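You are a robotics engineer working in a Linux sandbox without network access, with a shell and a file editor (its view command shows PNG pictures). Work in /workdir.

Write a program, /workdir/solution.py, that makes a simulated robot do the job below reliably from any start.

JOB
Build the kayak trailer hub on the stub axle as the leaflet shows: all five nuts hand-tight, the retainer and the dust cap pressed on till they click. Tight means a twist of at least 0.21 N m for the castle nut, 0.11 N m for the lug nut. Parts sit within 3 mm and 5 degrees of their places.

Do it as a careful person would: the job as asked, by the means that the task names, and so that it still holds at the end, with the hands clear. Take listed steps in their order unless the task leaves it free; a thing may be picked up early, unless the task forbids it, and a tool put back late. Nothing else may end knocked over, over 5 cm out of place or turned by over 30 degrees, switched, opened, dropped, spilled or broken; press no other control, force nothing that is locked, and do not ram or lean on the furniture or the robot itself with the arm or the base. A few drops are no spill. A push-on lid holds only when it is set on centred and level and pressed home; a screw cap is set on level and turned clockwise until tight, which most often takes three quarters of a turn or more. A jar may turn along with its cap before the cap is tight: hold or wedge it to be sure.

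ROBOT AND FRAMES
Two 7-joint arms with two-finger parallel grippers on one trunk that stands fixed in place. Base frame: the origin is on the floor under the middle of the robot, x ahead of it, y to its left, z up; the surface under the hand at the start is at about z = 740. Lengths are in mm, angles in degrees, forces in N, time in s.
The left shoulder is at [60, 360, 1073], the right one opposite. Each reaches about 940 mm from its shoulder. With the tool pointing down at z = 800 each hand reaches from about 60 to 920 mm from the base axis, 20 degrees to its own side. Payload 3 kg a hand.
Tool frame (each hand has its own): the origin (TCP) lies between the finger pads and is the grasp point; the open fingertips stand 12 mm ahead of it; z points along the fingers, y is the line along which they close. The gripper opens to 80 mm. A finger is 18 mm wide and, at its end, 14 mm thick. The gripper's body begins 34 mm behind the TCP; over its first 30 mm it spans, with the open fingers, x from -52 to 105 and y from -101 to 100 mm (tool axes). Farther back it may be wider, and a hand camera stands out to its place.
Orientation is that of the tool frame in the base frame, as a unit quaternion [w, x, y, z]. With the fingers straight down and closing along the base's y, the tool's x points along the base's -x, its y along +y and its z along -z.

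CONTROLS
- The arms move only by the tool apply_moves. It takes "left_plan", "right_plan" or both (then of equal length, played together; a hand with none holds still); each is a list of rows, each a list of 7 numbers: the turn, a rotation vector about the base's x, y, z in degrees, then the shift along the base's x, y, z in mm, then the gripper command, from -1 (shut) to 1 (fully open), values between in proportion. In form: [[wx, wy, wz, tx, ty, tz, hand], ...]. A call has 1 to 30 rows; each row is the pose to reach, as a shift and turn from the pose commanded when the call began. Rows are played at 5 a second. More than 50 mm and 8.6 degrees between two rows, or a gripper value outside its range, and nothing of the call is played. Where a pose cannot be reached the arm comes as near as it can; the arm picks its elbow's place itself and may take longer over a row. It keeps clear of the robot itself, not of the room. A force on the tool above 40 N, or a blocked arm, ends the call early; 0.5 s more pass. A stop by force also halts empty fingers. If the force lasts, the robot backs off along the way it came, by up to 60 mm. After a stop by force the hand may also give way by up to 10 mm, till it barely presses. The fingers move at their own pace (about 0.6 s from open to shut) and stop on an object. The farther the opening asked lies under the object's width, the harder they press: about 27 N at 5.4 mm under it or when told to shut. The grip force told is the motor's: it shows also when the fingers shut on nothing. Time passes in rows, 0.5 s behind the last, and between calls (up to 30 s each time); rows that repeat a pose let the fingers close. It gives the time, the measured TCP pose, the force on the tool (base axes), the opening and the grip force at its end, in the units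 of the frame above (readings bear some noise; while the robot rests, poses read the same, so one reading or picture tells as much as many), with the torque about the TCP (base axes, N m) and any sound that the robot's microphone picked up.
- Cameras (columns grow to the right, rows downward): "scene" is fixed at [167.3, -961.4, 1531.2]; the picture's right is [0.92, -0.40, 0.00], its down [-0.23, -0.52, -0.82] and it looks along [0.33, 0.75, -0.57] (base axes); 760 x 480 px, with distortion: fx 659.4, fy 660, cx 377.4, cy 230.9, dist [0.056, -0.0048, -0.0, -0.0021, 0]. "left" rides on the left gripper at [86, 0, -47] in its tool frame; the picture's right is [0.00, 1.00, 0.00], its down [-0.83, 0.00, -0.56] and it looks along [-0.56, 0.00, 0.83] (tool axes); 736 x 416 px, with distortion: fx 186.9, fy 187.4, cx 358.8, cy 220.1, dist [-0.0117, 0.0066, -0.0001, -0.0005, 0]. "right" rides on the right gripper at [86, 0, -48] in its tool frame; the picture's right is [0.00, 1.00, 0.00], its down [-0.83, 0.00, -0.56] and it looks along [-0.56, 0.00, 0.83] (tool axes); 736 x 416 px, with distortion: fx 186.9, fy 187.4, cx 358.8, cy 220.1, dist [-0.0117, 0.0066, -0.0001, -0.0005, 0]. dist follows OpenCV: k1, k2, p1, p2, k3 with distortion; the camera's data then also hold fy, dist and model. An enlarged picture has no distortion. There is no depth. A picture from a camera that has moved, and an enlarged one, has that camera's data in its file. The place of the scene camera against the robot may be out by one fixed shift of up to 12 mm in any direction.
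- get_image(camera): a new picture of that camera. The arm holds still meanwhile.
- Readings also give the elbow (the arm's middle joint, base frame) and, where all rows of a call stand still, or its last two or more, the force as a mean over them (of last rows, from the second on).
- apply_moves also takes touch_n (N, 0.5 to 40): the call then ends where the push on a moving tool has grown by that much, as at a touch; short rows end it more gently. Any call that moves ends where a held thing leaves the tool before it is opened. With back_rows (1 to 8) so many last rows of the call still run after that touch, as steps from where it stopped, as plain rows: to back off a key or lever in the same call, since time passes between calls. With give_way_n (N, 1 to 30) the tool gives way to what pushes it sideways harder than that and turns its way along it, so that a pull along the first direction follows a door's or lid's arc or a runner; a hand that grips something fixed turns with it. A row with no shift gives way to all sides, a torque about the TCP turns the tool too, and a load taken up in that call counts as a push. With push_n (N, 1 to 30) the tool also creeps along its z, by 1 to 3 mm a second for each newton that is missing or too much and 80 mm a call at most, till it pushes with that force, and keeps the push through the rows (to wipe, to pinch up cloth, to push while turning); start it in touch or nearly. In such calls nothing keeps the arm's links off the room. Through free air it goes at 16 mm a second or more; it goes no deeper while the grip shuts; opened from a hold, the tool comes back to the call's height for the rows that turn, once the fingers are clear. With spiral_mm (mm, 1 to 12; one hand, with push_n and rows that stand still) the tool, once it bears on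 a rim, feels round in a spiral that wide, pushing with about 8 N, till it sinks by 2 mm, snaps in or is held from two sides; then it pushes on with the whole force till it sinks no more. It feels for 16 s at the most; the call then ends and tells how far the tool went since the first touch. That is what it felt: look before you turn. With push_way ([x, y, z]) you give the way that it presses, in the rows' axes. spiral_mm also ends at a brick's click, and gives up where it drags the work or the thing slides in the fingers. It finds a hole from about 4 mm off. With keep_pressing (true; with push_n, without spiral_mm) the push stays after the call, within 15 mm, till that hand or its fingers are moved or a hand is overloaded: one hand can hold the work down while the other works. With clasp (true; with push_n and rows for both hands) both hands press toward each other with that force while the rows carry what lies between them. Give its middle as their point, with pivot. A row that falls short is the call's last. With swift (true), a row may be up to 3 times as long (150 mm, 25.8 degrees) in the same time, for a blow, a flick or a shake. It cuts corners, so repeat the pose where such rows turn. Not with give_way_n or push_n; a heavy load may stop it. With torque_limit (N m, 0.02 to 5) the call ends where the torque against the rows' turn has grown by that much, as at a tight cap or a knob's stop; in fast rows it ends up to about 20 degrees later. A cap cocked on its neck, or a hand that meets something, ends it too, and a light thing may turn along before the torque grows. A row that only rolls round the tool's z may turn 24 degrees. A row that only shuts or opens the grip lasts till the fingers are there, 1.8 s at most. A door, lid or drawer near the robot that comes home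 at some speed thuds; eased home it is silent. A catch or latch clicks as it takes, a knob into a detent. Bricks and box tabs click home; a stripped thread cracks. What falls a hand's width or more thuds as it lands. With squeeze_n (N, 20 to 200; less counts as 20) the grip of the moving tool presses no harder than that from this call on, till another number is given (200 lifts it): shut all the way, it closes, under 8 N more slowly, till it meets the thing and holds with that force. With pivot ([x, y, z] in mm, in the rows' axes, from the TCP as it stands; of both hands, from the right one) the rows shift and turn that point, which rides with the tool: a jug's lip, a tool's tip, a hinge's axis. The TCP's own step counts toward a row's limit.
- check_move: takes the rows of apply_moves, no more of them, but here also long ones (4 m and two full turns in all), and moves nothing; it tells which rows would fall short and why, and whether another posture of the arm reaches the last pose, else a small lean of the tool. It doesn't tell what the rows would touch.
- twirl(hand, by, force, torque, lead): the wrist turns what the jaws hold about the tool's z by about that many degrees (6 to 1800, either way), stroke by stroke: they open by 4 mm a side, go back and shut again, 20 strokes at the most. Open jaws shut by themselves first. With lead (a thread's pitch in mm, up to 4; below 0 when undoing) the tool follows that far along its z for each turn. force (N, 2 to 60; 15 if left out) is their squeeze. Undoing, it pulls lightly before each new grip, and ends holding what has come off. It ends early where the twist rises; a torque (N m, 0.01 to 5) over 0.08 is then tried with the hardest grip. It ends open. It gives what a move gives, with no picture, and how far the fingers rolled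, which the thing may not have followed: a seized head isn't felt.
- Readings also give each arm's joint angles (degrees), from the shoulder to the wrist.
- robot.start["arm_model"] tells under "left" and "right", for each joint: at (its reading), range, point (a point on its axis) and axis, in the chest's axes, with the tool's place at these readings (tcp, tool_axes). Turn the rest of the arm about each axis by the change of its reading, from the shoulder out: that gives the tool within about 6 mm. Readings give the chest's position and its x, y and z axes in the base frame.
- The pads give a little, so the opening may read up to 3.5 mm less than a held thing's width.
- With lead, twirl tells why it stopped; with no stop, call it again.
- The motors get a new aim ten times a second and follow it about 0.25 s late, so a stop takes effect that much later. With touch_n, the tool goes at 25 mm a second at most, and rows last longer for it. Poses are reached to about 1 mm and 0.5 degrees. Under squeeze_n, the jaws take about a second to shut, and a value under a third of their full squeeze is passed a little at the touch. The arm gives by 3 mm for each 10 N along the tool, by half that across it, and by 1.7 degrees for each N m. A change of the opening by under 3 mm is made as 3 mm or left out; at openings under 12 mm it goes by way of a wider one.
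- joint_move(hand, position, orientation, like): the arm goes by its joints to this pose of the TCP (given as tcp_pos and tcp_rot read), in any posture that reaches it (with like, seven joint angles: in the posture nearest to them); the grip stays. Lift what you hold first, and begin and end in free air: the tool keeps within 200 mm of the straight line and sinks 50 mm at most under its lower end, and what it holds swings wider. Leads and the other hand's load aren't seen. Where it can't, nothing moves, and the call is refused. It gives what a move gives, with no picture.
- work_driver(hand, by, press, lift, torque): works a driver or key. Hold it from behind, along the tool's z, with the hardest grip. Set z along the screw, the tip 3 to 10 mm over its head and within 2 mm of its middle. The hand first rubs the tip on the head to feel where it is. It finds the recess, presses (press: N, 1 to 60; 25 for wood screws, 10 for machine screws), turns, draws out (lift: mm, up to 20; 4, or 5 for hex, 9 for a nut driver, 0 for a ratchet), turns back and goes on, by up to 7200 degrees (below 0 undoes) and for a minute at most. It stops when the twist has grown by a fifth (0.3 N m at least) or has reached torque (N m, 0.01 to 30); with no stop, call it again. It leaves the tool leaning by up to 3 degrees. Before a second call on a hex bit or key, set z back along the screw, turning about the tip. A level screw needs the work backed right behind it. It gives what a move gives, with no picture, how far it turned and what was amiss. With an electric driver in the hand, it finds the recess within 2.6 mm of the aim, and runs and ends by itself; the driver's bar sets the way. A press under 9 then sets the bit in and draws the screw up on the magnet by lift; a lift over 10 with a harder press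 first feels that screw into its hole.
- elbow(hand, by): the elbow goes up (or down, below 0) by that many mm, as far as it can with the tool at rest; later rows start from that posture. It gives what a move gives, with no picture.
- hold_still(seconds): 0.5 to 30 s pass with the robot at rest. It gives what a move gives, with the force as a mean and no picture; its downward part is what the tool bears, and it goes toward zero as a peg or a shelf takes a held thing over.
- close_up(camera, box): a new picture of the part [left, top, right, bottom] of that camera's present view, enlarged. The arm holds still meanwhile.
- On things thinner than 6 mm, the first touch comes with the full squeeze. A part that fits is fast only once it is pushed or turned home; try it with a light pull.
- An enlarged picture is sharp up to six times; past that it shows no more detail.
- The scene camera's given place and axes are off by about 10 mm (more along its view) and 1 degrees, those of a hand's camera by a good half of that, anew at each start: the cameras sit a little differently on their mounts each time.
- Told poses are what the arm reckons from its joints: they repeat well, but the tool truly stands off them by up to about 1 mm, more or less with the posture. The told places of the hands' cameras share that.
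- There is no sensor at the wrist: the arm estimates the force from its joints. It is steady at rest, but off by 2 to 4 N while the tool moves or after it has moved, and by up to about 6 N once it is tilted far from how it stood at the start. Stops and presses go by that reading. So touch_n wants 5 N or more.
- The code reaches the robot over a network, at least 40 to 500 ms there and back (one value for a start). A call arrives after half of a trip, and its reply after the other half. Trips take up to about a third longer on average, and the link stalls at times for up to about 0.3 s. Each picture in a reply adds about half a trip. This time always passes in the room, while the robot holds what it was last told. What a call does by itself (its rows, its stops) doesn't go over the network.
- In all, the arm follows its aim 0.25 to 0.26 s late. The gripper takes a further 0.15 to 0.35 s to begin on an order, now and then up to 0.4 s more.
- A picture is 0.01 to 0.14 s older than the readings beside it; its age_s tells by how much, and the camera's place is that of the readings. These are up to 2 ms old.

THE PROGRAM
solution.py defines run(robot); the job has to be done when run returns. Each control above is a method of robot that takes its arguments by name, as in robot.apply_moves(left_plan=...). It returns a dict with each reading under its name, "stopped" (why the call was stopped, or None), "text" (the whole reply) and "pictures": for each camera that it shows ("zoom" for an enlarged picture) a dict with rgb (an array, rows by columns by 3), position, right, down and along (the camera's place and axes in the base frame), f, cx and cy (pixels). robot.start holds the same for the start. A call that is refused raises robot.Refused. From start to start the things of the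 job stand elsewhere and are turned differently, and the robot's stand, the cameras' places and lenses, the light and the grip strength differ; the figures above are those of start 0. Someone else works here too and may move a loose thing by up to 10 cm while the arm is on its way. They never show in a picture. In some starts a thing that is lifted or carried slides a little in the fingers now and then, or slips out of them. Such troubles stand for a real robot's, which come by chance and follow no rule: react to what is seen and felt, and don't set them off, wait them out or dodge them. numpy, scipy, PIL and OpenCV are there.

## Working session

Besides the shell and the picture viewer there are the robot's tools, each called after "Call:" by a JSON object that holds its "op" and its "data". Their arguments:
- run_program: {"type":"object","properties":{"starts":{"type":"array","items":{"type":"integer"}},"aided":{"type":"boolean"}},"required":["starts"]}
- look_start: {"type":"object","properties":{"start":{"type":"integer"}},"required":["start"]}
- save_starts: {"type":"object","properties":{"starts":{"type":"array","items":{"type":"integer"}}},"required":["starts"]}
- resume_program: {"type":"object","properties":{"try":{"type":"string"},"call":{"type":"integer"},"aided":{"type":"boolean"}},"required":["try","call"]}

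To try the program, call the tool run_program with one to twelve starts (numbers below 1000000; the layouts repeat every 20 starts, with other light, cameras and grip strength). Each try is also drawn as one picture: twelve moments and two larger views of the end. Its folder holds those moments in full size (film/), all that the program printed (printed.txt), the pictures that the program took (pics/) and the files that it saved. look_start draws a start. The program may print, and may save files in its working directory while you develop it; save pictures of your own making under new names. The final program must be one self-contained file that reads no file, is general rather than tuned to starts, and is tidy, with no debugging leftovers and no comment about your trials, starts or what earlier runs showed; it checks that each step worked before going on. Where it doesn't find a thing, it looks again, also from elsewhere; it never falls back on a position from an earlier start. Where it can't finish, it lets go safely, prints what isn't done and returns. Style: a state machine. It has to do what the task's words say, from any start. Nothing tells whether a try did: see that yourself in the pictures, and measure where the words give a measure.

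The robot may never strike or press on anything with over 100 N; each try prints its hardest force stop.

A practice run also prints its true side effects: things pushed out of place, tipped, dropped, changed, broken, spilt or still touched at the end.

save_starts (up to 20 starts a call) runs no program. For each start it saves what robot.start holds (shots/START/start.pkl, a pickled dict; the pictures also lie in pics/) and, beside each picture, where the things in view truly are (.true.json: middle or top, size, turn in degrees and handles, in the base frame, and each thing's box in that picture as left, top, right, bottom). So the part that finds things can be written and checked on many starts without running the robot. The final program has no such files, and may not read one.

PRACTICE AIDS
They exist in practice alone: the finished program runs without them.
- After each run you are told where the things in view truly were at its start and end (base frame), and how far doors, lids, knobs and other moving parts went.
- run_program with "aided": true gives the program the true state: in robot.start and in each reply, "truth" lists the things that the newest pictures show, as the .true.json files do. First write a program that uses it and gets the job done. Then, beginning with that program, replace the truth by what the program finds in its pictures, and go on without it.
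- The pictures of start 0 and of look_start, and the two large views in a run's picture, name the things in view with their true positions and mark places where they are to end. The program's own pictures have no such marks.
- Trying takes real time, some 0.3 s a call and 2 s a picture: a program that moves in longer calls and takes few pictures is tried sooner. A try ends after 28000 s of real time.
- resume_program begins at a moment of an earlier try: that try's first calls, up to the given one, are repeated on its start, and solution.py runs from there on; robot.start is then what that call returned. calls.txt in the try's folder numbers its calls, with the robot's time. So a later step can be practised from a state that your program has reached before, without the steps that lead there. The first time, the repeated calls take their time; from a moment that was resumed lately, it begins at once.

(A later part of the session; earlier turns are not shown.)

```bash
cd /workdir; ls; wc -l src/*; cat build.sh
```

```text
__pycache__
ba.py
build.sh
devlib.py
devrun.py
devtools.py
ed.py
exp.py
expl.py
finger.pkl
fingerfit.py
lugs.pkl
mont.py
offl.py
pics
prof.py
runs
shots
shw.py
slips.py
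solution.py
src
start0
sumr.py
t2_.py
t_.py
tlib.py
tr.sh
x1.py
  140 src/a_head.py
  181 src/b_shapes.py
  129 src/c_vision.py
  205 src/d_arm.py
   78 src/e_room.py
  177 src/f_survey.py
  171 src/g_plan.py
  411 src/h_skills.py
  182 src/z_main.py
 1674 total
#!/bin/bash
# build.sh dev [STOP_AFTER] | resume RUN CALL [STOP_AFTER] [extra.py] | final
cd /workdir
case $1 in
 dev) cat src/*.py devtools.py devrun.py > solution.py; echo "STOP_AFTER=${2:-99}" >> solution.py; [ -n "$3" ] && cat $3 >> solution.py;;
 resume) cat src/*.py devtools.py devrun.py > solution.py; echo "STOP_AFTER=${4:-99}" >> solution.py
  python3 - $2 $3 >> solution.py <<'P'
import sys,glob,pickle,zlib,base64
S=pickle.load(open(glob.glob(f'/workdir/runs/{sys.argv[1]}*')[0]+'/snaps.pkl','rb')); n=int(sys.argv[2])
print('RESUME=(%r,%d)'%(base64.b85encode(zlib.compress(pickle.dumps((S[n],S['top'])),9)),n))
P
  [ -n "$5" ] && cat $5 >> solution.py;;
 final) cat src/*.py > solution.py;;
esac
python3 -m py_compile solution.py
```

```bash
cd /workdir; cat src/g_plan.py
```

```text
# ---------------------------------------------------------------- planning how a part is handled

OPENING = 12.0
HOVER = 55.0
LEANS = (0, -10, 10, -20, 20, -30, 30, 45)
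TIP_UP_LEAN, SET_UP_LEAN = 50.0, -33.0


@dataclass
class Errand:
    """An arm, its grasp on a part and, unless the part goes straight onto the axle, where it is put down."""
    arm: Arm
    item: Item
    grasp: np.ndarray
    width: float
    cost: float
    put: np.ndarray = None


def hold_at(point, tips, ledge, yaw, lean):
    """The pose with the pads beside a point, the fingertips at a height and their corners over a ledge."""
    pose = pose_at(point, yaw, lean)
    height = max(tips + FINGERTIP * np.cos(np.radians(lean)), ledge + tip_drop(lean))
    return at_height(shifted(pose, -6.0 * frame_of(pose).axis), height)


def onward_holds(item):
    """Holds that bring a part on: upright ones, or for a lying lug nut the one that tips it up."""
    if item.lying:
        point = item.frame.outward(20.4 * UP)
        return [(hold_at(point, TABLE + 9.3, TABLE, bearing_of(item.frame.axis), TIP_UP_LEAN), LUG_CORNERS)]
    return plain_holds(item, (0,), item.kind.tips)


def plain_holds(item, leans, tips):
    kind, floor = item.kind, item.kind.lowest(item.frame)
    if item.lying:
        yaws = bearing_of(item.frame.axis) + np.add.outer([0, 180], [0, 45, 60, 75, 90, 105, 120, 135]).ravel()
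        ways = [(yaw, float(np.ptp(item.frame.outward(kind.skin) @ heading(yaw + 90)))) for yaw in yaws]
    else:
        ways = [(item.frame.yaw + 90 + yaw, kind.width) for yaw in np.arange(0, 360, kind.period or 15)]
    ledge = floor + HUB.tips if kind is HUB else TABLE + 0.8
    holds = [(hold_at(item.middle, floor + tips, ledge, yaw, lean), width) for yaw, width in ways for lean in leans]
    return [(pose, width) for pose, width in holds
            if pose[2] - FINGERTIP * np.cos(np.radians(pose[4])) < floor + kind.height - 1.5]


def put_pose(kind, held, spot, yaw, lean):
    """The pose that has a held part just over the table at a spot."""
    part = frame_of(pose_at([0, 0, 0], yaw, lean)) @ held
    height = TABLE + 0.7 + max(-kind.lowest(part), tip_drop(lean))
    return pose_at([*(spot[:2] - kind.middle(part)[:2]), height], yaw, lean)


def laid_down(item, held, pose):
    """The item as it rests once it has been let go of at a pose."""
    part = Item(item.kind, frame_of(pose) @ held)
    tilt, yaw = (90, bearing_of(part.frame.axis)) if part.lying else (0, part.frame.yaw)
    return Item(item.kind, item.kind.resting(part.middle, tilt, yaw))


class Planner:
    def __init__(self, bench):
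        self.bench, self.table, self.arms = bench, bench.table, bench.arms

    def relief(self, without, built=False):
        """The things in the way of the hand: now or, if `built`, also the hub with its nuts on the axle."""
        axle = self.table.find(AXLE)[0].frame
        hub = Frame(axle.pos + HUB.seat * UP, axle.rot)
        more = [(HUB, hub)] + [(LUG, upright(hub.outward(np.array([*at, 0])), TABLE + LUG.seat)) for at in STUDS]
        return self.table.relief(without, more if built else ())

    def rate(self, item, holds, arms, relief, least=1):
        errands = []
        for pose, width in holds:
            grade = relief.grade(pose, width + OPENING)
            for arm in arms if grade >= least else ():
                grasp = arm.wound(pose)
                cost = arm.strain(grasp) + 1.5 * (3 - grade) + (abs(pose[4]) / 15 if pose[4] != TIP_UP_LEAN else 0)
                errands += [Errand(arm, item, grasp, width, cost + item.lying * (width - LUG_CORNERS) / 8)]
        return sorted((errand for errand in errands if np.isfinite(errand.cost)), key=lambda errand: errand.cost)

    def onward(self, item, relief, least=1):
        arms = self.arms if item.lying else [arm for arm in self.arms if arm.axle]
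        return self.rate(item, onward_holds(item), arms, relief, least)

    def anyhow(self, item, relief, least=1):
        holds = plain_holds(item, LEANS, 2.0 if item.lying or item.kind is OUTER else item.kind.tips)
        return self.rate(item, holds, self.arms, relief, least)

    def free_spots(self, item, relief):
        """Places with room round them, as (cost, place), the best first."""
        free = cv2.distanceTransform((self.table.top & (relief.heights == 0)).astype(np.uint8), cv2.DIST_L2, 5) * CELL
        from_tall = cv2.distanceTransform((relief.heights < 45).astype(np.uint8), cv2.DIST_L2, 5) * CELL
        aside = np.abs(GROUND[..., 1] - self.table.find(AXLE)[0].frame.pos[1])
        cost = (np.maximum(0, item.kind.radius + 55 - free) / 12 + np.maximum(0, 130 - from_tall) / 30
                + np.maximum(0, aside - 380) / 20 + np.linalg.norm(GROUND - item.middle, axis=-1) / 400)
        for other in self.table.items:
            if other.hemmed and other.loose and other is not item:
                free[np.linalg.norm(GROUND - other.middle, axis=-1) < item.kind.radius + 140] = 0
        cells = np.argwhere((free > item.kind.radius + 22)[::15, ::15]) * 15
        return sorted(((cost[tuple(cell)], GROUND[tuple(cell)]) for cell in cells), key=lambda spot: spot[0])[:120]

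    def put_poses(self, arm, item, held, lean, width):
        """Poses at which to put a held part down so that it can be taken on from there, the best first."""
        now, later = self.relief([item]), self.relief([item], built=True)
        options = []
        for cost, spot in self.free_spots(item, later):
            for yaw in arm.azimuth(spot) + np.arange(0, 360, 45 if item.lying else 90):
                pose = arm.wound(put_pose(item.kind, held, spot, yaw, lean))
                options.append((cost + arm.strain(pose), pose))
        rated = []
        for cost, pose in sorted(options, key=lambda option: option[0]):
            if np.isfinite(cost) and len(rated) < 25 and now.grade(pose, width + OPENING) >= 2:
                rated += [(cost + errand.cost, pose) for errand in self.onward(laid_down(item, held, pose), later, 2)[:1]]
        return [pose for _, pose in sorted(rated, key=lambda option: option[0])]

    def checked(self, errands, puts_down):
        """The first of the errands that its arm can really carry out, or None."""
        for errand in errands[:10]:
            arm, item, grasp = self.bench.use(errand.arm), errand.item, errand.grasp
            way = [plumb(raised(grasp, 100)), raised(grasp, 100), grasp, raised(grasp, HOVER), plumb(raised(grasp, HOVER))]
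            if not arm.can_follow(*way):
                arm.unreached.append(grasp)
                continue
            if not puts_down:
                return errand
            lean = SET_UP_LEAN if grasp[4] == TIP_UP_LEAN else grasp[4]
            for put in self.put_poses(arm, item, frame_of(grasp).inverse() @ item.frame, lean, errand.width)[:4]:
                if arm.can_follow(*way, plumb(raised(put, HOVER)), put, raised(put, 150)):
                    errand.put = put
                    return errand
        return None

    def shift(self, item):
        """An errand that moves a part to a free spot, or None."""
        relief = self.relief([item])
        tip_ups = self.onward(item, relief) if item.lying else []
        return (self.checked([errand for errand in tip_ups if errand.cost < 3.5], True)
                or self.checked(self.anyhow(item, relief), True))

    def advance(self, item):
        """The next errand that gets a part nearer to its seat, or None."""
        if not item.lying:
            errand = self.checked(self.onward(item, self.relief([item])), False)
            if errand:
                return errand
        return self.shift(item)

    def make_way(self, item):
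        """An errand that moves away a neighbour which keeps the hand from a part, or None."""
        item.hemmed = True
        for other in sorted(self.table.items, key=lambda other: apart(other.middle, item.middle)):
            near = other.loose and other is not item and apart(other.middle, item.middle) < other.kind.radius + 130
            errand = near and self.anyhow(item, self.relief([item, other])) and self.shift(other)
            if errand:
                return errand
        return None

    def clear_round_axle(self):
        """An errand that moves away a part which the mounted hub would shut in, or None."""
        hubs = self.table.find(HUB)
        for item in self.table.items:
            near = item.loose and item not in hubs and apart(item.middle, self.table.find(AXLE)[0].middle) < 220
            if near and not self.anyhow(item, self.relief([item, *hubs], built=True), 2):
                errand = self.shift(item) or self.make_way(item)
                if errand:
                    return errand
        return None
```

```bash
cd /workdir; cat src/a_head.py src/b_shapes.py
```

```text
"""Builds the kayak trailer hub on its stub axle, in the order of the leaflet.

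Lengths are in mm, angles in degrees, forces in N and twists in N m. A tool pose is
[x, y, z, yaw, lean, roll]: all angles zero is fingers down with the camera towards the robot,
and a positive lean raises the camera.
"""
from contextlib import suppress
from dataclasses import dataclass, field
from enum import Enum, auto

import cv2
import numpy as np
from scipy import ndimage
from scipy.spatial.transform import Rotation

TABLE = 740.0
UP = np.array([0.0, 0.0, 1.0])
FINGERS_DOWN = np.diag([-1.0, 1.0, -1.0])
FULL_GAP = 80.0
FINGERTIP = 12.0


class Setback(Exception):
    """A step did not work out; the state machine decides how to go on."""


class OutOfReach(Setback):
    """The arm fell short of a pose."""


# ---------------------------------------------------------------- geometry

def turn(axes, angles):
    return Rotation.from_euler(axes, angles, degrees=True).as_matrix()


def heading(angle):
    return np.array([np.cos(np.radians(angle)), np.sin(np.radians(angle)), 0.0])


def bearing_of(vector):
    return float(np.degrees(np.arctan2(vector[1], vector[0])))


def wrap(angle, period=360.0):
    return (angle + period / 2) % period - period / 2


def unit(vectors):
    return vectors / np.maximum(np.linalg.norm(vectors, axis=-1, keepdims=True), 1e-9)


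def apart(a, b):
    """Distance between two places as seen from above."""
    return float(np.hypot(a[0] - b[0], a[1] - b[1]))


@dataclass
class Frame:
    """A rigid placement: where an origin is and how its axes stand."""
    pos: np.ndarray
    rot: np.ndarray = field(default_factory=lambda: np.eye(3))

    def __matmul__(self, other):
        return Frame(self.pos + self.rot @ other.pos, self.rot @ other.rot)

    def inverse(self):
        return Frame(-self.rot.T @ self.pos, self.rot.T)

    def outward(self, points):
        return points @ self.rot.T + self.pos

    def inward(self, points):
        return (points - self.pos) @ self.rot

    @property
    def axis(self):
        return self.rot[:, 2]

    @property
    def tilt(self):
        return float(np.degrees(np.arccos(np.clip(self.rot[2, 2], -1, 1))))

    @property
    def yaw(self):
        return bearing_of(self.rot[:, 0])


def upright(place, height, yaw=0.0):
    return Frame(np.array([place[0], place[1], height], float), turn("z", yaw))


def spun(frame, about, angle):
    """A frame turned about the plumb line through a point."""
    return Frame(about, turn("z", angle)) @ Frame(frame.pos - about, frame.rot)


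def crossing(eyes, points):
    """Where the lines of sight from several eyes through several points meet."""
    across = [np.eye(3) - np.outer(ray, ray) for ray in unit(np.subtract(points, eyes))]
    return np.linalg.solve(sum(across), sum(a @ point for a, point in zip(across, points)))


def pose_at(point, yaw=0.0, lean=0.0, roll=0.0):
    return np.array([*point, yaw, lean, roll], float)


def frame_of(pose):
    return Frame(np.array(pose[:3], float), turn("ZYX", pose[3:]) @ FINGERS_DOWN)


def pose_of(frame, yaw_near):
    yaw, lean, roll = Rotation.from_matrix(frame.rot @ FINGERS_DOWN).as_euler("ZYX", degrees=True)
    return pose_at(frame.pos, yaw_near + wrap(yaw - yaw_near), lean, roll)


def raised(pose, by):
    return pose + [0, 0, by, 0, 0, 0]


def at_height(pose, height):
    return raised(pose, height - pose[2])


def shifted(pose, by):
    return pose + [*by, 0, 0, 0]


def turned(pose, by):
    return pose + [0, 0, 0, by, 0, 0]


def plumb(pose):
    return pose * [1, 1, 1, 1, 0, 0]


def straightening(pose):
    """The poses that lead from a leaning pose up to the plumb one. A hand that travels plumb, and
    leans only on the spot, does not flip its wrist."""
    return np.linspace(pose, plumb(pose), round(abs(pose[4]) / 7), endpoint=False)


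# ---------------------------------------------------------------- shapes of the parts

def ring(z, r, angles):
    return np.stack([r * np.cos(angles), r * np.sin(angles), np.full(len(angles), z)], -1)


class Solid:
    """A turned or faceted body. Profiles are (height, radius) pairs from bottom to top; a
    faceted body's radius is taken over its corners, one of which lies at the angle `phase`."""

    def __init__(self, outer, inner=(), sides=0, phase=0.0, at=(0.0, 0.0), soft=()):
        self.outer = np.array(outer, float)
        self.inner = np.array(inner, float).reshape(-1, 2)
        self.sides, self.phase = sides, np.radians(phase)
        self.at = np.array([*at, 0.0])
        self.soft = soft

    def contains(self, points, inset=0.3):
        x, y, z = np.moveaxis(points - self.at, -1, 0)
        radius = reach = np.hypot(x, y)
        if self.sides:
            half = np.pi / self.sides
            reach = radius * np.cos((np.arctan2(y, x) - self.phase) % (2 * half) - half) / np.cos(half)
        inside = (z > self.outer[0, 0] + inset) & (z < self.outer[-1, 0] - inset)
        inside &= reach < np.interp(z, *self.outer.T) - inset
        if len(self.inner):
            inside &= (radius > np.interp(z, *self.inner.T) + inset) | (z > self.inner[-1, 0] + inset)
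        return inside

    def skin(self):
        angles = self.phase + np.linspace(0, 2 * np.pi, self.sides or 24, endpoint=False)
        return np.concatenate([ring(z, r, angles) for z, r in self.outer]) + self.at

    def edges(self, eye, spacing):
        """Points on the creases and outlines as seen from `eye`, with the edges' directions."""
        def line(a, b):
            count = int(round(np.linalg.norm(b - a) / spacing))
            share = (np.arange(count)[:, None] + 0.5) / max(count, 1)
            return a + share * (b - a), np.tile(unit(b - a), (count, 1))

        def circle(z, r):
            angles = np.linspace(0, 2 * np.pi, max(8, int(2 * np.pi * r / spacing)), endpoint=False)
            return ring(z, r, angles), ring(0, 1, angles + np.pi / 2)

        pieces = [circle(z, r) for z, r in self.inner]
        creases = [(z, r) for z, r in self.outer if z not in self.soft]
        corners = self.phase + np.linspace(0, 2 * np.pi, self.sides + 1)
        for z, r in creases:
            rim = ring(z, r, corners)
            pieces += [line(a, b) for a, b in zip(rim, rim[1:])] if self.sides else [circle(z, r)]
        ex, ey, ez = eye - self.at
        for (z0, r0), (z1, r1) in zip(self.outer, self.outer[1:]):
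            angles = corners[:-1]
            if not self.sides:
                graze = (r0 + (r1 - r0) / max(z1 - z0, 1e-3) * (ez - z0)) / max(np.hypot(ex, ey), 1e-3)
                if abs(graze) >= 1:
                    continue
                angles = np.arctan2(ey, ex) + np.array([-1, 1]) * np.arccos(graze)
            pieces += [line(a, b) for a, b in zip(ring(z0, r0, angles), ring(z1, r1, angles))]
        points, directions = map(np.concatenate, zip(*pieces))
        return points + self.at, directions


class Dome(Solid):
    """Half an ellipsoid on a base at the height `foot`."""

    def __init__(self, foot, radius, rise):
        super().__init__([(foot + rise * np.sin(a), radius * np.cos(a)) for a in np.linspace(0, 1.5, 8)])
        self.centre, self.scale = foot * UP, np.array([radius, radius, rise])

    def edges(self, eye, spacing):
        sight = (eye - self.centre) / self.scale
        first = unit(np.cross(sight, [0.01, 0.02, 1.0]))
        second = unit(np.cross(sight, first))
        angles = np.linspace(0, 2 * np.pi, int(2 * np.pi * self.scale[0] / spacing), endpoint=False)[:, None]
        outline = np.cos(angles) * first + np.sin(angles) * second + sight / (sight @ sight)
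        along = np.cos(angles) * second - np.sin(angles) * first
        upper = outline[:, 2] > 0
        return self.centre + outline[upper] * self.scale, unit(along[upper] * self.scale)


class Shape:
    """A part made of solids. Its origin is the middle of its underside when it is mounted."""

    def __init__(self, solids, period=0.0):
        self.solids, self.period = solids, period
        self.height = max(s.outer[-1, 0] for s in solids)
        self.radius = max(s.outer[:, 1].max() + np.hypot(*s.at[:2]) for s in solids)
        self.skin = np.concatenate([s.skin() for s in solids])

    def contains(self, points):
        return np.any([solid.contains(points) for solid in self.solids], axis=0)

    def lowest(self, frame):
        return frame.outward(self.skin)[:, 2].min()

    def middle(self, frame):
        return frame.outward(self.height / 2 * UP)

    def resting(self, place, tilt=0.0, yaw=0.0, floor=TABLE):
        """The frame of the shape when it rests on a floor with its middle over a place."""
        rot = turn("ZY", [yaw, tilt])
        frame = Frame(np.array([place[0], place[1], 0.0]) - rot[:, 2] * self.height / 2, rot)
        return Frame(frame.pos + (floor - self.lowest(frame)) * UP, rot)

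    def edges(self, frame, eye, spacing, screens=()):
        """The edges that show from `eye`; `screens` are (body, frame) pairs that may hide some."""
        local = frame.inward(eye)
        points, directions = map(np.concatenate, zip(*[s.edges(local, spacing) for s in self.solids]))
        steps = np.cumsum(np.linspace(0.8, 4.0, 30))[None, :, None]
        sight = points[:, None] + unit(local - points)[:, None] * steps
        hidden = self.contains(sight).any(1)
        for body, place in screens:
            hidden |= body.contains((place.inverse() @ frame).outward(sight)).any(1)
        return points[~hidden], directions[~hidden]


class Kind(Shape):
    """A part of the kit. `seat` is the height of its underside over the table when it is home,
    and `play` how much higher it may stand when it has only been set on. `width` is what the
    fingers close on, and `tips` how far over its underside the fingertips go."""

    def __init__(self, name, solids, seat=0.0, play=0.0, width=0.0, tips=0.0, period=0.0):
        super().__init__(solids, period)
        self.name, self.seat, self.play, self.width, self.tips = name, seat, play, width, tips


class Fingers:
    """The two fingers as a screen in front of a held part, in the tool frame."""

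    def __init__(self, gap):
        self.gap = gap

    def contains(self, points):
        x, y, z = np.moveaxis(points, -1, 0)
        out = np.abs(y) - self.gap / 2
        inner, outer = np.interp(z, [-22, -7], [9, -1.5]), np.interp(z, [-22, -5], [27, 16])
        return (np.abs(x) < 10.5) & (z < FINGERTIP + 1) & (out > inner) & (out < outer)


def spots(radius, count, first):
    return [tuple(radius * heading(first + 360.0 * k / count)[:2]) for k in range(count)]


AXLE_TOP = 138.0
FLANGE = 71.0
BOSS_TOP = 87.0
STUD_TOP = 93.0
STUDS = spots(50.8, 4, 45)
STAND_TOP = 17.5
LUG_CORNERS = 22.0

SEAL = Kind("grease seal", [Solid([(0, 24.5), (8, 24.5)], [(0, 16.2), (7.99, 16.2), (8, 20.6)])],
            seat=32, play=8, width=49, tips=1.5)
INNER = Kind("inner bearing", [Solid([(0, 23.1), (2.6, 23.1), (15, 19.6)], [(0, 13.8), (1, 12.9), (14, 12.9), (15, 13.8)])],
             seat=40, play=62, width=46, tips=1.0)
HUB = Kind("hub", [Solid([(0, 29), (63, 29), (63.01, 64.2), (70, 64.2), (FLANGE, 63.1), (71.01, 29), (BOSS_TOP, 28.6)],
                         [(64.4, 16.9), (86, 24.4), (BOSS_TOP, 25.4)], soft=(63,))]
           + [Solid([(FLANGE, 6), (91.7, 6), (STUD_TOP, 4.9)], at=at, soft=(FLANGE, 91.7)) for at in STUDS],
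           seat=30.5, play=10, width=59, tips=FLANGE + 1.5, period=90)
OUTER = Kind("outer bearing", [Solid([(0, 19.6), (12.4, 23.1), (15, 23.1)], [(0, 13.8), (1, 12.9), (14, 12.9), (15, 13.8)])],
             seat=95, play=14, width=46, tips=10.5)
WASHER = Kind("washer", [Solid([(0, 20), (4, 20)], [(0, 10.4), (4, 10.4)])], seat=110, play=10, width=40, tips=-1.5)
CASTLE = Kind("castle nut", [Solid([(0, 17.3), (14, 17.3)], [(0, 10.3), (14, 10.3)], sides=6, phase=30)],
              seat=114, play=12, width=30, tips=6.5, period=60)
RETAINER = Kind("retainer", [Solid([(0, 20.5), (12, 20.5)], [(0, 10.5), (12, 10.5)])], seat=122, play=4, width=41, tips=2.5)
LUG = Kind("lug nut", [Solid([(0, 10.97), (24, 10.97)], [(0, 6.3), (22, 6.3)], sides=6, phase=30), Dome(24, 9.4, 6.3)],
           seat=102.3, play=14, width=19, tips=10, period=60)
CAP = Kind("dust cap", [Solid([(0, 23.8), (6, 24.2), (6.01, 27.15), (7.4, 27.15), (8, 24.6), (26.1, 24.6), (30.5, 22.5),
                               (32.4, 14), (33, 4)], soft=(6, 6.01, 26.1, 32.4, 33))], seat=112, play=3.5, width=49.5, tips=13)
LEAFLET = (SEAL, INNER, HUB, OUTER, WASHER, CASTLE, RETAINER, LUG, LUG, LUG, LUG, CAP)
NUTS, CLICKING = (CASTLE, LUG), (RETAINER, CAP)

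AXLE = Kind("stub axle", [Solid([(8, 22), (30, 22), (30.01, 16), (38.8, 16), (40, 14.9), (40.01, 12.5), (107, 12.5),
                                 (109, 10.6), (109.01, 10), (135.5, 10), (AXLE_TOP, 8)], soft=(8, 40.01, 109.01)),
                          Solid([(0, 77.8), (7.5, 77.8)], sides=4, phase=45)]
            + [Solid([(8, 9.8), (14, 9.8)], sides=6, at=at) for at in spots(56.6, 4, 45)], period=90)
AXLE_TIP = Shape([Solid([(124, 10), (135.5, 10), (AXLE_TOP, 8)], soft=(124,))])
STAND = Kind("washer stand", [Solid([(0, 46), (8, 46)]), Solid([(8, 14), (24, 14)])])
```

```bash
cd /workdir; cat src/d_arm.py src/e_room.py
```

```text
# ---------------------------------------------------------------- one arm with its camera

class FingerEdges:
    """Straight edges of the fully open fingers in the tool frame: the hand camera's own yardstick."""
    radius = 40.0
    LINES = np.array([
        [(8.44, 14.42, 10.22), (8.59, 14.49, -5.62)], [(8.56, 9.48, 9.56), (8.68, 9.43, -5.40)],
        [(8.44, 14.42, 10.22), (8.44, 0.5, 10.22)], [(8.45, 15.87, -5.60), (10.07, 25.43, -22.43)],
        [(10.07, 25.43, -22.43), (10.18, 25.37, -29.09)], [(8.79, 8.05, -5.93), (-8.78, 7.98, -5.72)],
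        [(-8.78, 7.98, -5.72), (-8.58, 0.27, -5.35)], [(-8.78, 7.98, -5.72), (-10.84, 16.39, -20.13)],
        [(10.48, 13.16, -22.59), (-11.53, 12.07, -23.15)], [(-11.53, 12.07, -23.15), (-10.15, 11.38, -29.77)]])

    def __init__(self, gap):
        lines = self.LINES + [0, gap / 2, 0]
        self.lines = np.concatenate([lines, lines * [1, -1, 1]])

    def edges(self, *_):
        share = np.linspace(0.1, 0.9, 14)[:, None, None]
        starts, runs = self.lines[:, 0], self.lines[:, 1] - self.lines[:, 0]
        return (starts + share * runs).reshape(-1, 3), np.tile(unit(runs), (len(share), 1))


class Arm:
    def __init__(self, robot, side, readings):
        self.robot, self.side, self.readings = robot, side, readings
        self.sign = 1 if side == "left" else -1
        self.shoulder = np.array([60.0, self.sign * 360.0, 1073.0])
        self.sounds, self.unreached = [], []
        self.settle()
        self.sync()
        self.gap = FULL_GAP
        self.lens = robot.get_image(camera=side)["pictures"][side]
        self.told_mount = Frame(np.array([86.0, 0.0, -47.0]), turn("YZ", [-34.15, 90]))
        self.mount = self.told_mount
        self.axle = None
        self.load = None

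    def reading(self, name):
        return np.array(self.readings[f"{self.side}_{name}"], float)

    def take_in(self, reply):
        self.readings.clear()
        self.readings.update(reply)
        if "heard" in reply:
            self.sounds.append(str(reply["heard"]))

    def azimuth(self, point):
        return bearing_of(np.subtract(point[:2], self.shoulder[:2]))

    def tool(self):
        w, x, y, z = self.reading("tcp_rot")
        return Frame(self.reading("tcp_pos"), Rotation.from_quat([x, y, z, w]).as_matrix())

    def wound(self, pose, period=360.0):
        """The same pose with the yaw that lies nearest to the middle of the last joint's range."""
        return turned(pose, wrap(self.winding(pose), period) - self.winding(pose))

    def winding(self, pose):
        return pose[3] - self.azimuth(pose) + 45.0 * self.sign

    def strain(self, pose):
        """How awkward a pose is for this arm: about 0 to 3, and infinite out of reach."""
        axis = frame_of(pose).axis
        wrist = pose[:3] - 207.0 * axis - self.shoulder
        stretch = np.hypot(wrist @ axis, np.linalg.norm(np.cross(wrist, axis)) - 88.0)
        tried = any(apart(pose, other) < 40 and np.abs(pose - other)[3:].max() < 15 for other in self.unreached)
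        if tried or not 220 < stretch < 700 or abs(self.winding(pose)) > 150:
            return np.inf
        outward, sideways, _ = axis @ turn("z", self.azimuth(pose))
        return (max(0.0, stretch - 640) / 60 + max(0.0, 400 - stretch) / 80 + max(0.0, -self.sign * pose[1]) / 200
                + abs(pose[3] - self.azimuth(pose)) / 240 + max(0.0, abs(self.winding(pose)) - 105) / 10
                + 2 * abs(sideways) + max(0.0, -outward))

    def can_follow(self, *goals):
        path, here = [], self.pose
        for goal in goals:
            path += list(np.linspace(here, goal, 2 + int(abs(goal[3] - here[3]) / 80))[1:])
            here = goal
        reply = self.robot.check_move(**{f"{self.side}_plan": self.rows(path, [self.gap] * len(path))})
        return f"{self.side} hand would fall short" not in reply

    def rows(self, poses, gaps):
        start = frame_of(self.pose)
        return [[*map(float, Rotation.from_matrix(frame_of(pose).rot @ start.rot.T).as_rotvec(degrees=True)),
                 *map(float, pose[:3] - start.pos), float(2 * gap / FULL_GAP - 1)]
                for pose, gap in zip(poses, gaps)]

    @staticmethod
    def rolls(start, end):
        """Poses for a brisk roll about the tool's own axis."""
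        return list(np.linspace(start, end, 1 + int(np.ceil(abs(end[3] - start[3]) / 21 + 0.01)))[1:])

    def play(self, poses, gaps=None, **options):
        """One call of apply_moves. Returns why it stopped, or None."""
        gaps = [self.gap] * len(poses) if gaps is None else gaps
        reply = self.robot.apply_moves(**{f"{self.side}_plan": self.rows(poses, gaps)}, **options)
        self.take_in(reply)
        self.pose, self.gap = poses[-1].copy(), gaps[-1]
        if reply["stopped"]:
            self.sync()
        return reply["stopped"]

    def move(self, *goals, speed=220.0, **options):
        """Go through the poses along straight lines, easing in and out. Returns why it stopped, or None."""
        path, here = [], self.pose
        for goal in goals:
            span = max(np.linalg.norm((goal - here)[:3]) * 5 / speed, np.linalg.norm((goal - here)[3:]) / 7.5)
            count = int(np.ceil(span + 0.01))
            pace = np.array([0.5, *[1.0] * (count - 1), 0.5] if span > 1 else [1.0])
            path += [here + share * (goal - here) for share in np.cumsum(pace) / pace.sum()]
            here = goal
        for first in range(0, len(path), 22):
            stopped = self.play(path[first:first + 22], **options)
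            if stopped:
                return stopped
            if np.linalg.norm(self.reading("tcp_pos") - self.pose[:3]) > 15:
                self.sync()
                raise OutOfReach(f"the {self.side} arm fell short")
        return None

    def go(self, *goals, **options):
        """A move through free air, which must not meet anything. It ends at rest."""
        stopped = self.move(*goals, **options)
        if stopped:
            raise Setback(f"the {self.side} arm did not get there: {stopped}")
        self.settle()

    def trim(self, goal):
        """Take out what the arm is off from a pose in free air."""
        for _ in range(3):
            off = self.reading("tcp_pos") - goal[:3]
            if np.hypot(off[0], off[1]) < 0.3 and abs(off[2]) < 0.7:
                break
            self.pose = shifted(goal, off)
            self.go(goal, speed=60)

    def feel(self, goal, force):
        """Go slowly to a pose. Returns whether the hand met something on the way."""
        stopped = self.move(goal, speed=25, touch_n=force)
        if stopped and "as was asked" not in stopped:
            raise Setback(f"the {self.side} arm was stopped: {stopped}")
        return bool(stopped)

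    def set_gap(self, gap):
        if gap != self.gap:
            self.play([self.pose] * 2, [gap] * 2)

    def holds(self):
        """Whether the fingers stand as far apart as their load is wide."""
        return abs(self.reading("finger_gap") + 1 - self.load.width) < 3

    def settle(self):
        self.take_in(self.robot.hold_still(seconds=0.5))

    def sync(self):
        """Take the measured pose as the one that later rows start from."""
        tool = self.tool()
        self.pose = pose_of(tool, self.azimuth(tool.pos) + self.sign * self.reading("joint angles")[6])

    def is_contorted(self):
        joints = self.reading("joint angles")
        return abs(joints[2]) > 45 or abs(joints[4]) > 60 or abs(joints[6]) > 160

    def untwist(self, goal):
        """Go by the joints to a pose, in the plain posture with the elbow up; this needs free air all round."""
        w, x, y, z = np.roll(Rotation.from_matrix(frame_of(goal).rot).as_quat(), 1).tolist()
        self.robot.joint_move(hand=self.side, position=goal[:3].tolist(), orientation=[w, x, y, z],
                              like=[0, 20, 0, 100, 0, 60, 0])
        self.settle()
        self.sync()

    def look(self, point, half_height):
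        """An enlarged picture that spans `half_height` mm up and down from a point."""
        tool = self.tool()
        local = (tool @ self.mount).inward(np.asarray(point, float))
        size = np.array(self.lens["rgb"].shape[1::-1], float)
        scale = self.lens["f"] / max(local[2], 20.0)
        half = size / size[1] * np.clip(scale * half_height, size[1] / 12, size[1] / 2.2)
        middle = np.clip(scale * local[:2] + [self.lens["cx"], self.lens["cy"]], half, size - 1 - half)
        box = [float(v) for v in (*(middle - half), *(middle + half))]
        picture = self.robot.close_up(camera=self.side, box=box)["pictures"]["zoom"]
        axes = Rotation.from_matrix(np.array([picture[k] for k in ("right", "down", "along")]).T).as_matrix()
        tool.rot = axes @ self.told_mount.rot.T
        view = View(picture, tool @ self.mount)
        view.tool = tool
        return view

    def calibrate(self):
        """Find how the camera really sits on the hand, from pictures of the open fingers."""
        self.mount = self.told_mount
        fingers = FingerEdges(float(self.reading("finger_gap")))
        slack = [6, 6, 6, 1.2, 1.2, 1.2]
        whole = self.look(self.tool().outward(np.array([0.0, 0.0, -11.0])), 52)
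        whole.camera = self.told_mount
        guesses = [Frame(depth * self.told_mount.axis) for depth in (0, -20, 20)]
        rough = fit(whole, fingers, guesses, (15, 15, 15), slack, tries=8)
        self.mount = rough.frame.inverse() @ self.told_mount
        views = [self.look(self.tool().outward(np.array([0.0, y, -11.0])), 27) for y in (-50, 50)]
        for view in views:
            view.camera = self.told_mount
        fine = align(views, [fingers.edges()] * 2, rough.frame, slack, (6, 4, 3, 2, 2))
        self.mount = fine.frame.inverse() @ self.told_mount
        return fine.score


# ---------------------------------------------------------------- room for the hand

CELL = 2.0
GROUND = np.stack(np.meshgrid(np.arange(200, 960, CELL), np.arange(-720, 720, CELL), [TABLE + 4],
                              indexing="ij"), -1)[:, :, 0]


def disc(radius):
    return cv2.getStructuringElement(cv2.MORPH_ELLIPSE, (2 * round(radius / CELL) + 1,) * 2)


def cells_of(points):
    """Row and column of the map cells under points."""
    cells = np.round((np.asarray(points)[..., :2] - GROUND[0, 0, :2]) / CELL).astype(int)
    return tuple(np.moveaxis(np.clip(cells, 0, np.array(GROUND.shape[:2]) - 1), -1, 0))


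def footprint(points):
    mask = np.zeros(GROUND.shape[:2], np.uint8)
    rows, columns = cells_of(points)
    return cv2.fillConvexPoly(mask, cv2.convexHull(np.stack([columns, rows], -1).astype(np.int32)), 1) > 0


def box_skin(xs, ys, zs, step):
    """Points over the surface of a box."""
    axes = [np.linspace(a, b, int(np.ceil(abs(b - a) / step)) + 1) for a, b in (xs, ys, zs)]
    grid = np.stack(np.meshgrid(*axes, indexing="ij"), -1)
    outside = np.ones(grid.shape[:3], bool)
    outside[1:-1, 1:-1, 1:-1] = False
    return grid[outside]


HAND = np.concatenate([box_skin((-18, 18), (-96, 96), (-34, -55), 9), box_skin((-25, 25), (-103, 103), (-55, -100), 15),
                       box_skin((0, 93), (-23, 23), (-42, -55), 9), box_skin((-53, 0), (-23, 23), (-48, -55), 9),
                       box_skin((-53, 106), (-23, 23), (-56, -100), 15),
                       box_skin((-50, 50), (-50, 50), (-110, -260), 20)])
FINGER = np.concatenate([box_skin((-9, 9), (0, 14.5), (FINGERTIP, -6), 4), box_skin((-10, 10), (4, 20), (-7, -14), 5),
                         box_skin((-10, 10), (9, 26), (-15, -33), 6)])


def finger_skin(gap):
    return np.concatenate([(FINGER + [0, gap / 2, 0]) * [1, side, 1] for side in (1, -1)])


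def tip_drop(lean):
    """How far the lowest corner of a fingertip is under the TCP."""
    return FINGERTIP * np.cos(np.radians(lean)) + 9.0 * abs(np.sin(np.radians(lean)))


class Relief:
    """The heights over the table of everything that the hand has to keep clear of."""
    GRADES = ((2, 6), (6, 12), (12, 20))

    def __init__(self, scenery, things):
        self.heights = scenery.copy()
        for shape, frame in things:
            for solid in shape.solids:
                rings = frame.outward(solid.skin()).reshape(len(solid.outer), -1, 3)
                for band in map(np.concatenate, zip(rings, rings[1:])):
                    covered = footprint(band)
                    self.heights[covered] = np.maximum(self.heights[covered], band[:, 2].max() - TABLE)
        self.widened = {margin: cv2.dilate(self.heights, disc(margin)) for margin in np.unique(self.GRADES)}

    def headroom(self, points, margin):
        """The least height of some points over the things within a margin round them."""
        tops = self.widened[margin][cells_of(points)]
        return np.min(points[:, 2] - TABLE - tops, initial=np.inf, where=tops > 0)

    def grade(self, pose, gap):
        """How well the hand fits in at a pose, from 0 (not at all) to 3 (easily)."""
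        tool = frame_of(pose)
        fingers, hand = tool.outward(finger_skin(gap)), tool.outward(HAND)
        if hand[:, 2].min() < TABLE + 5:
            return 0
        return sum(self.headroom(fingers, near) > 2 + near / 3 and self.headroom(hand, far) > 2 + far / 2
                   for near, far in self.GRADES)
```

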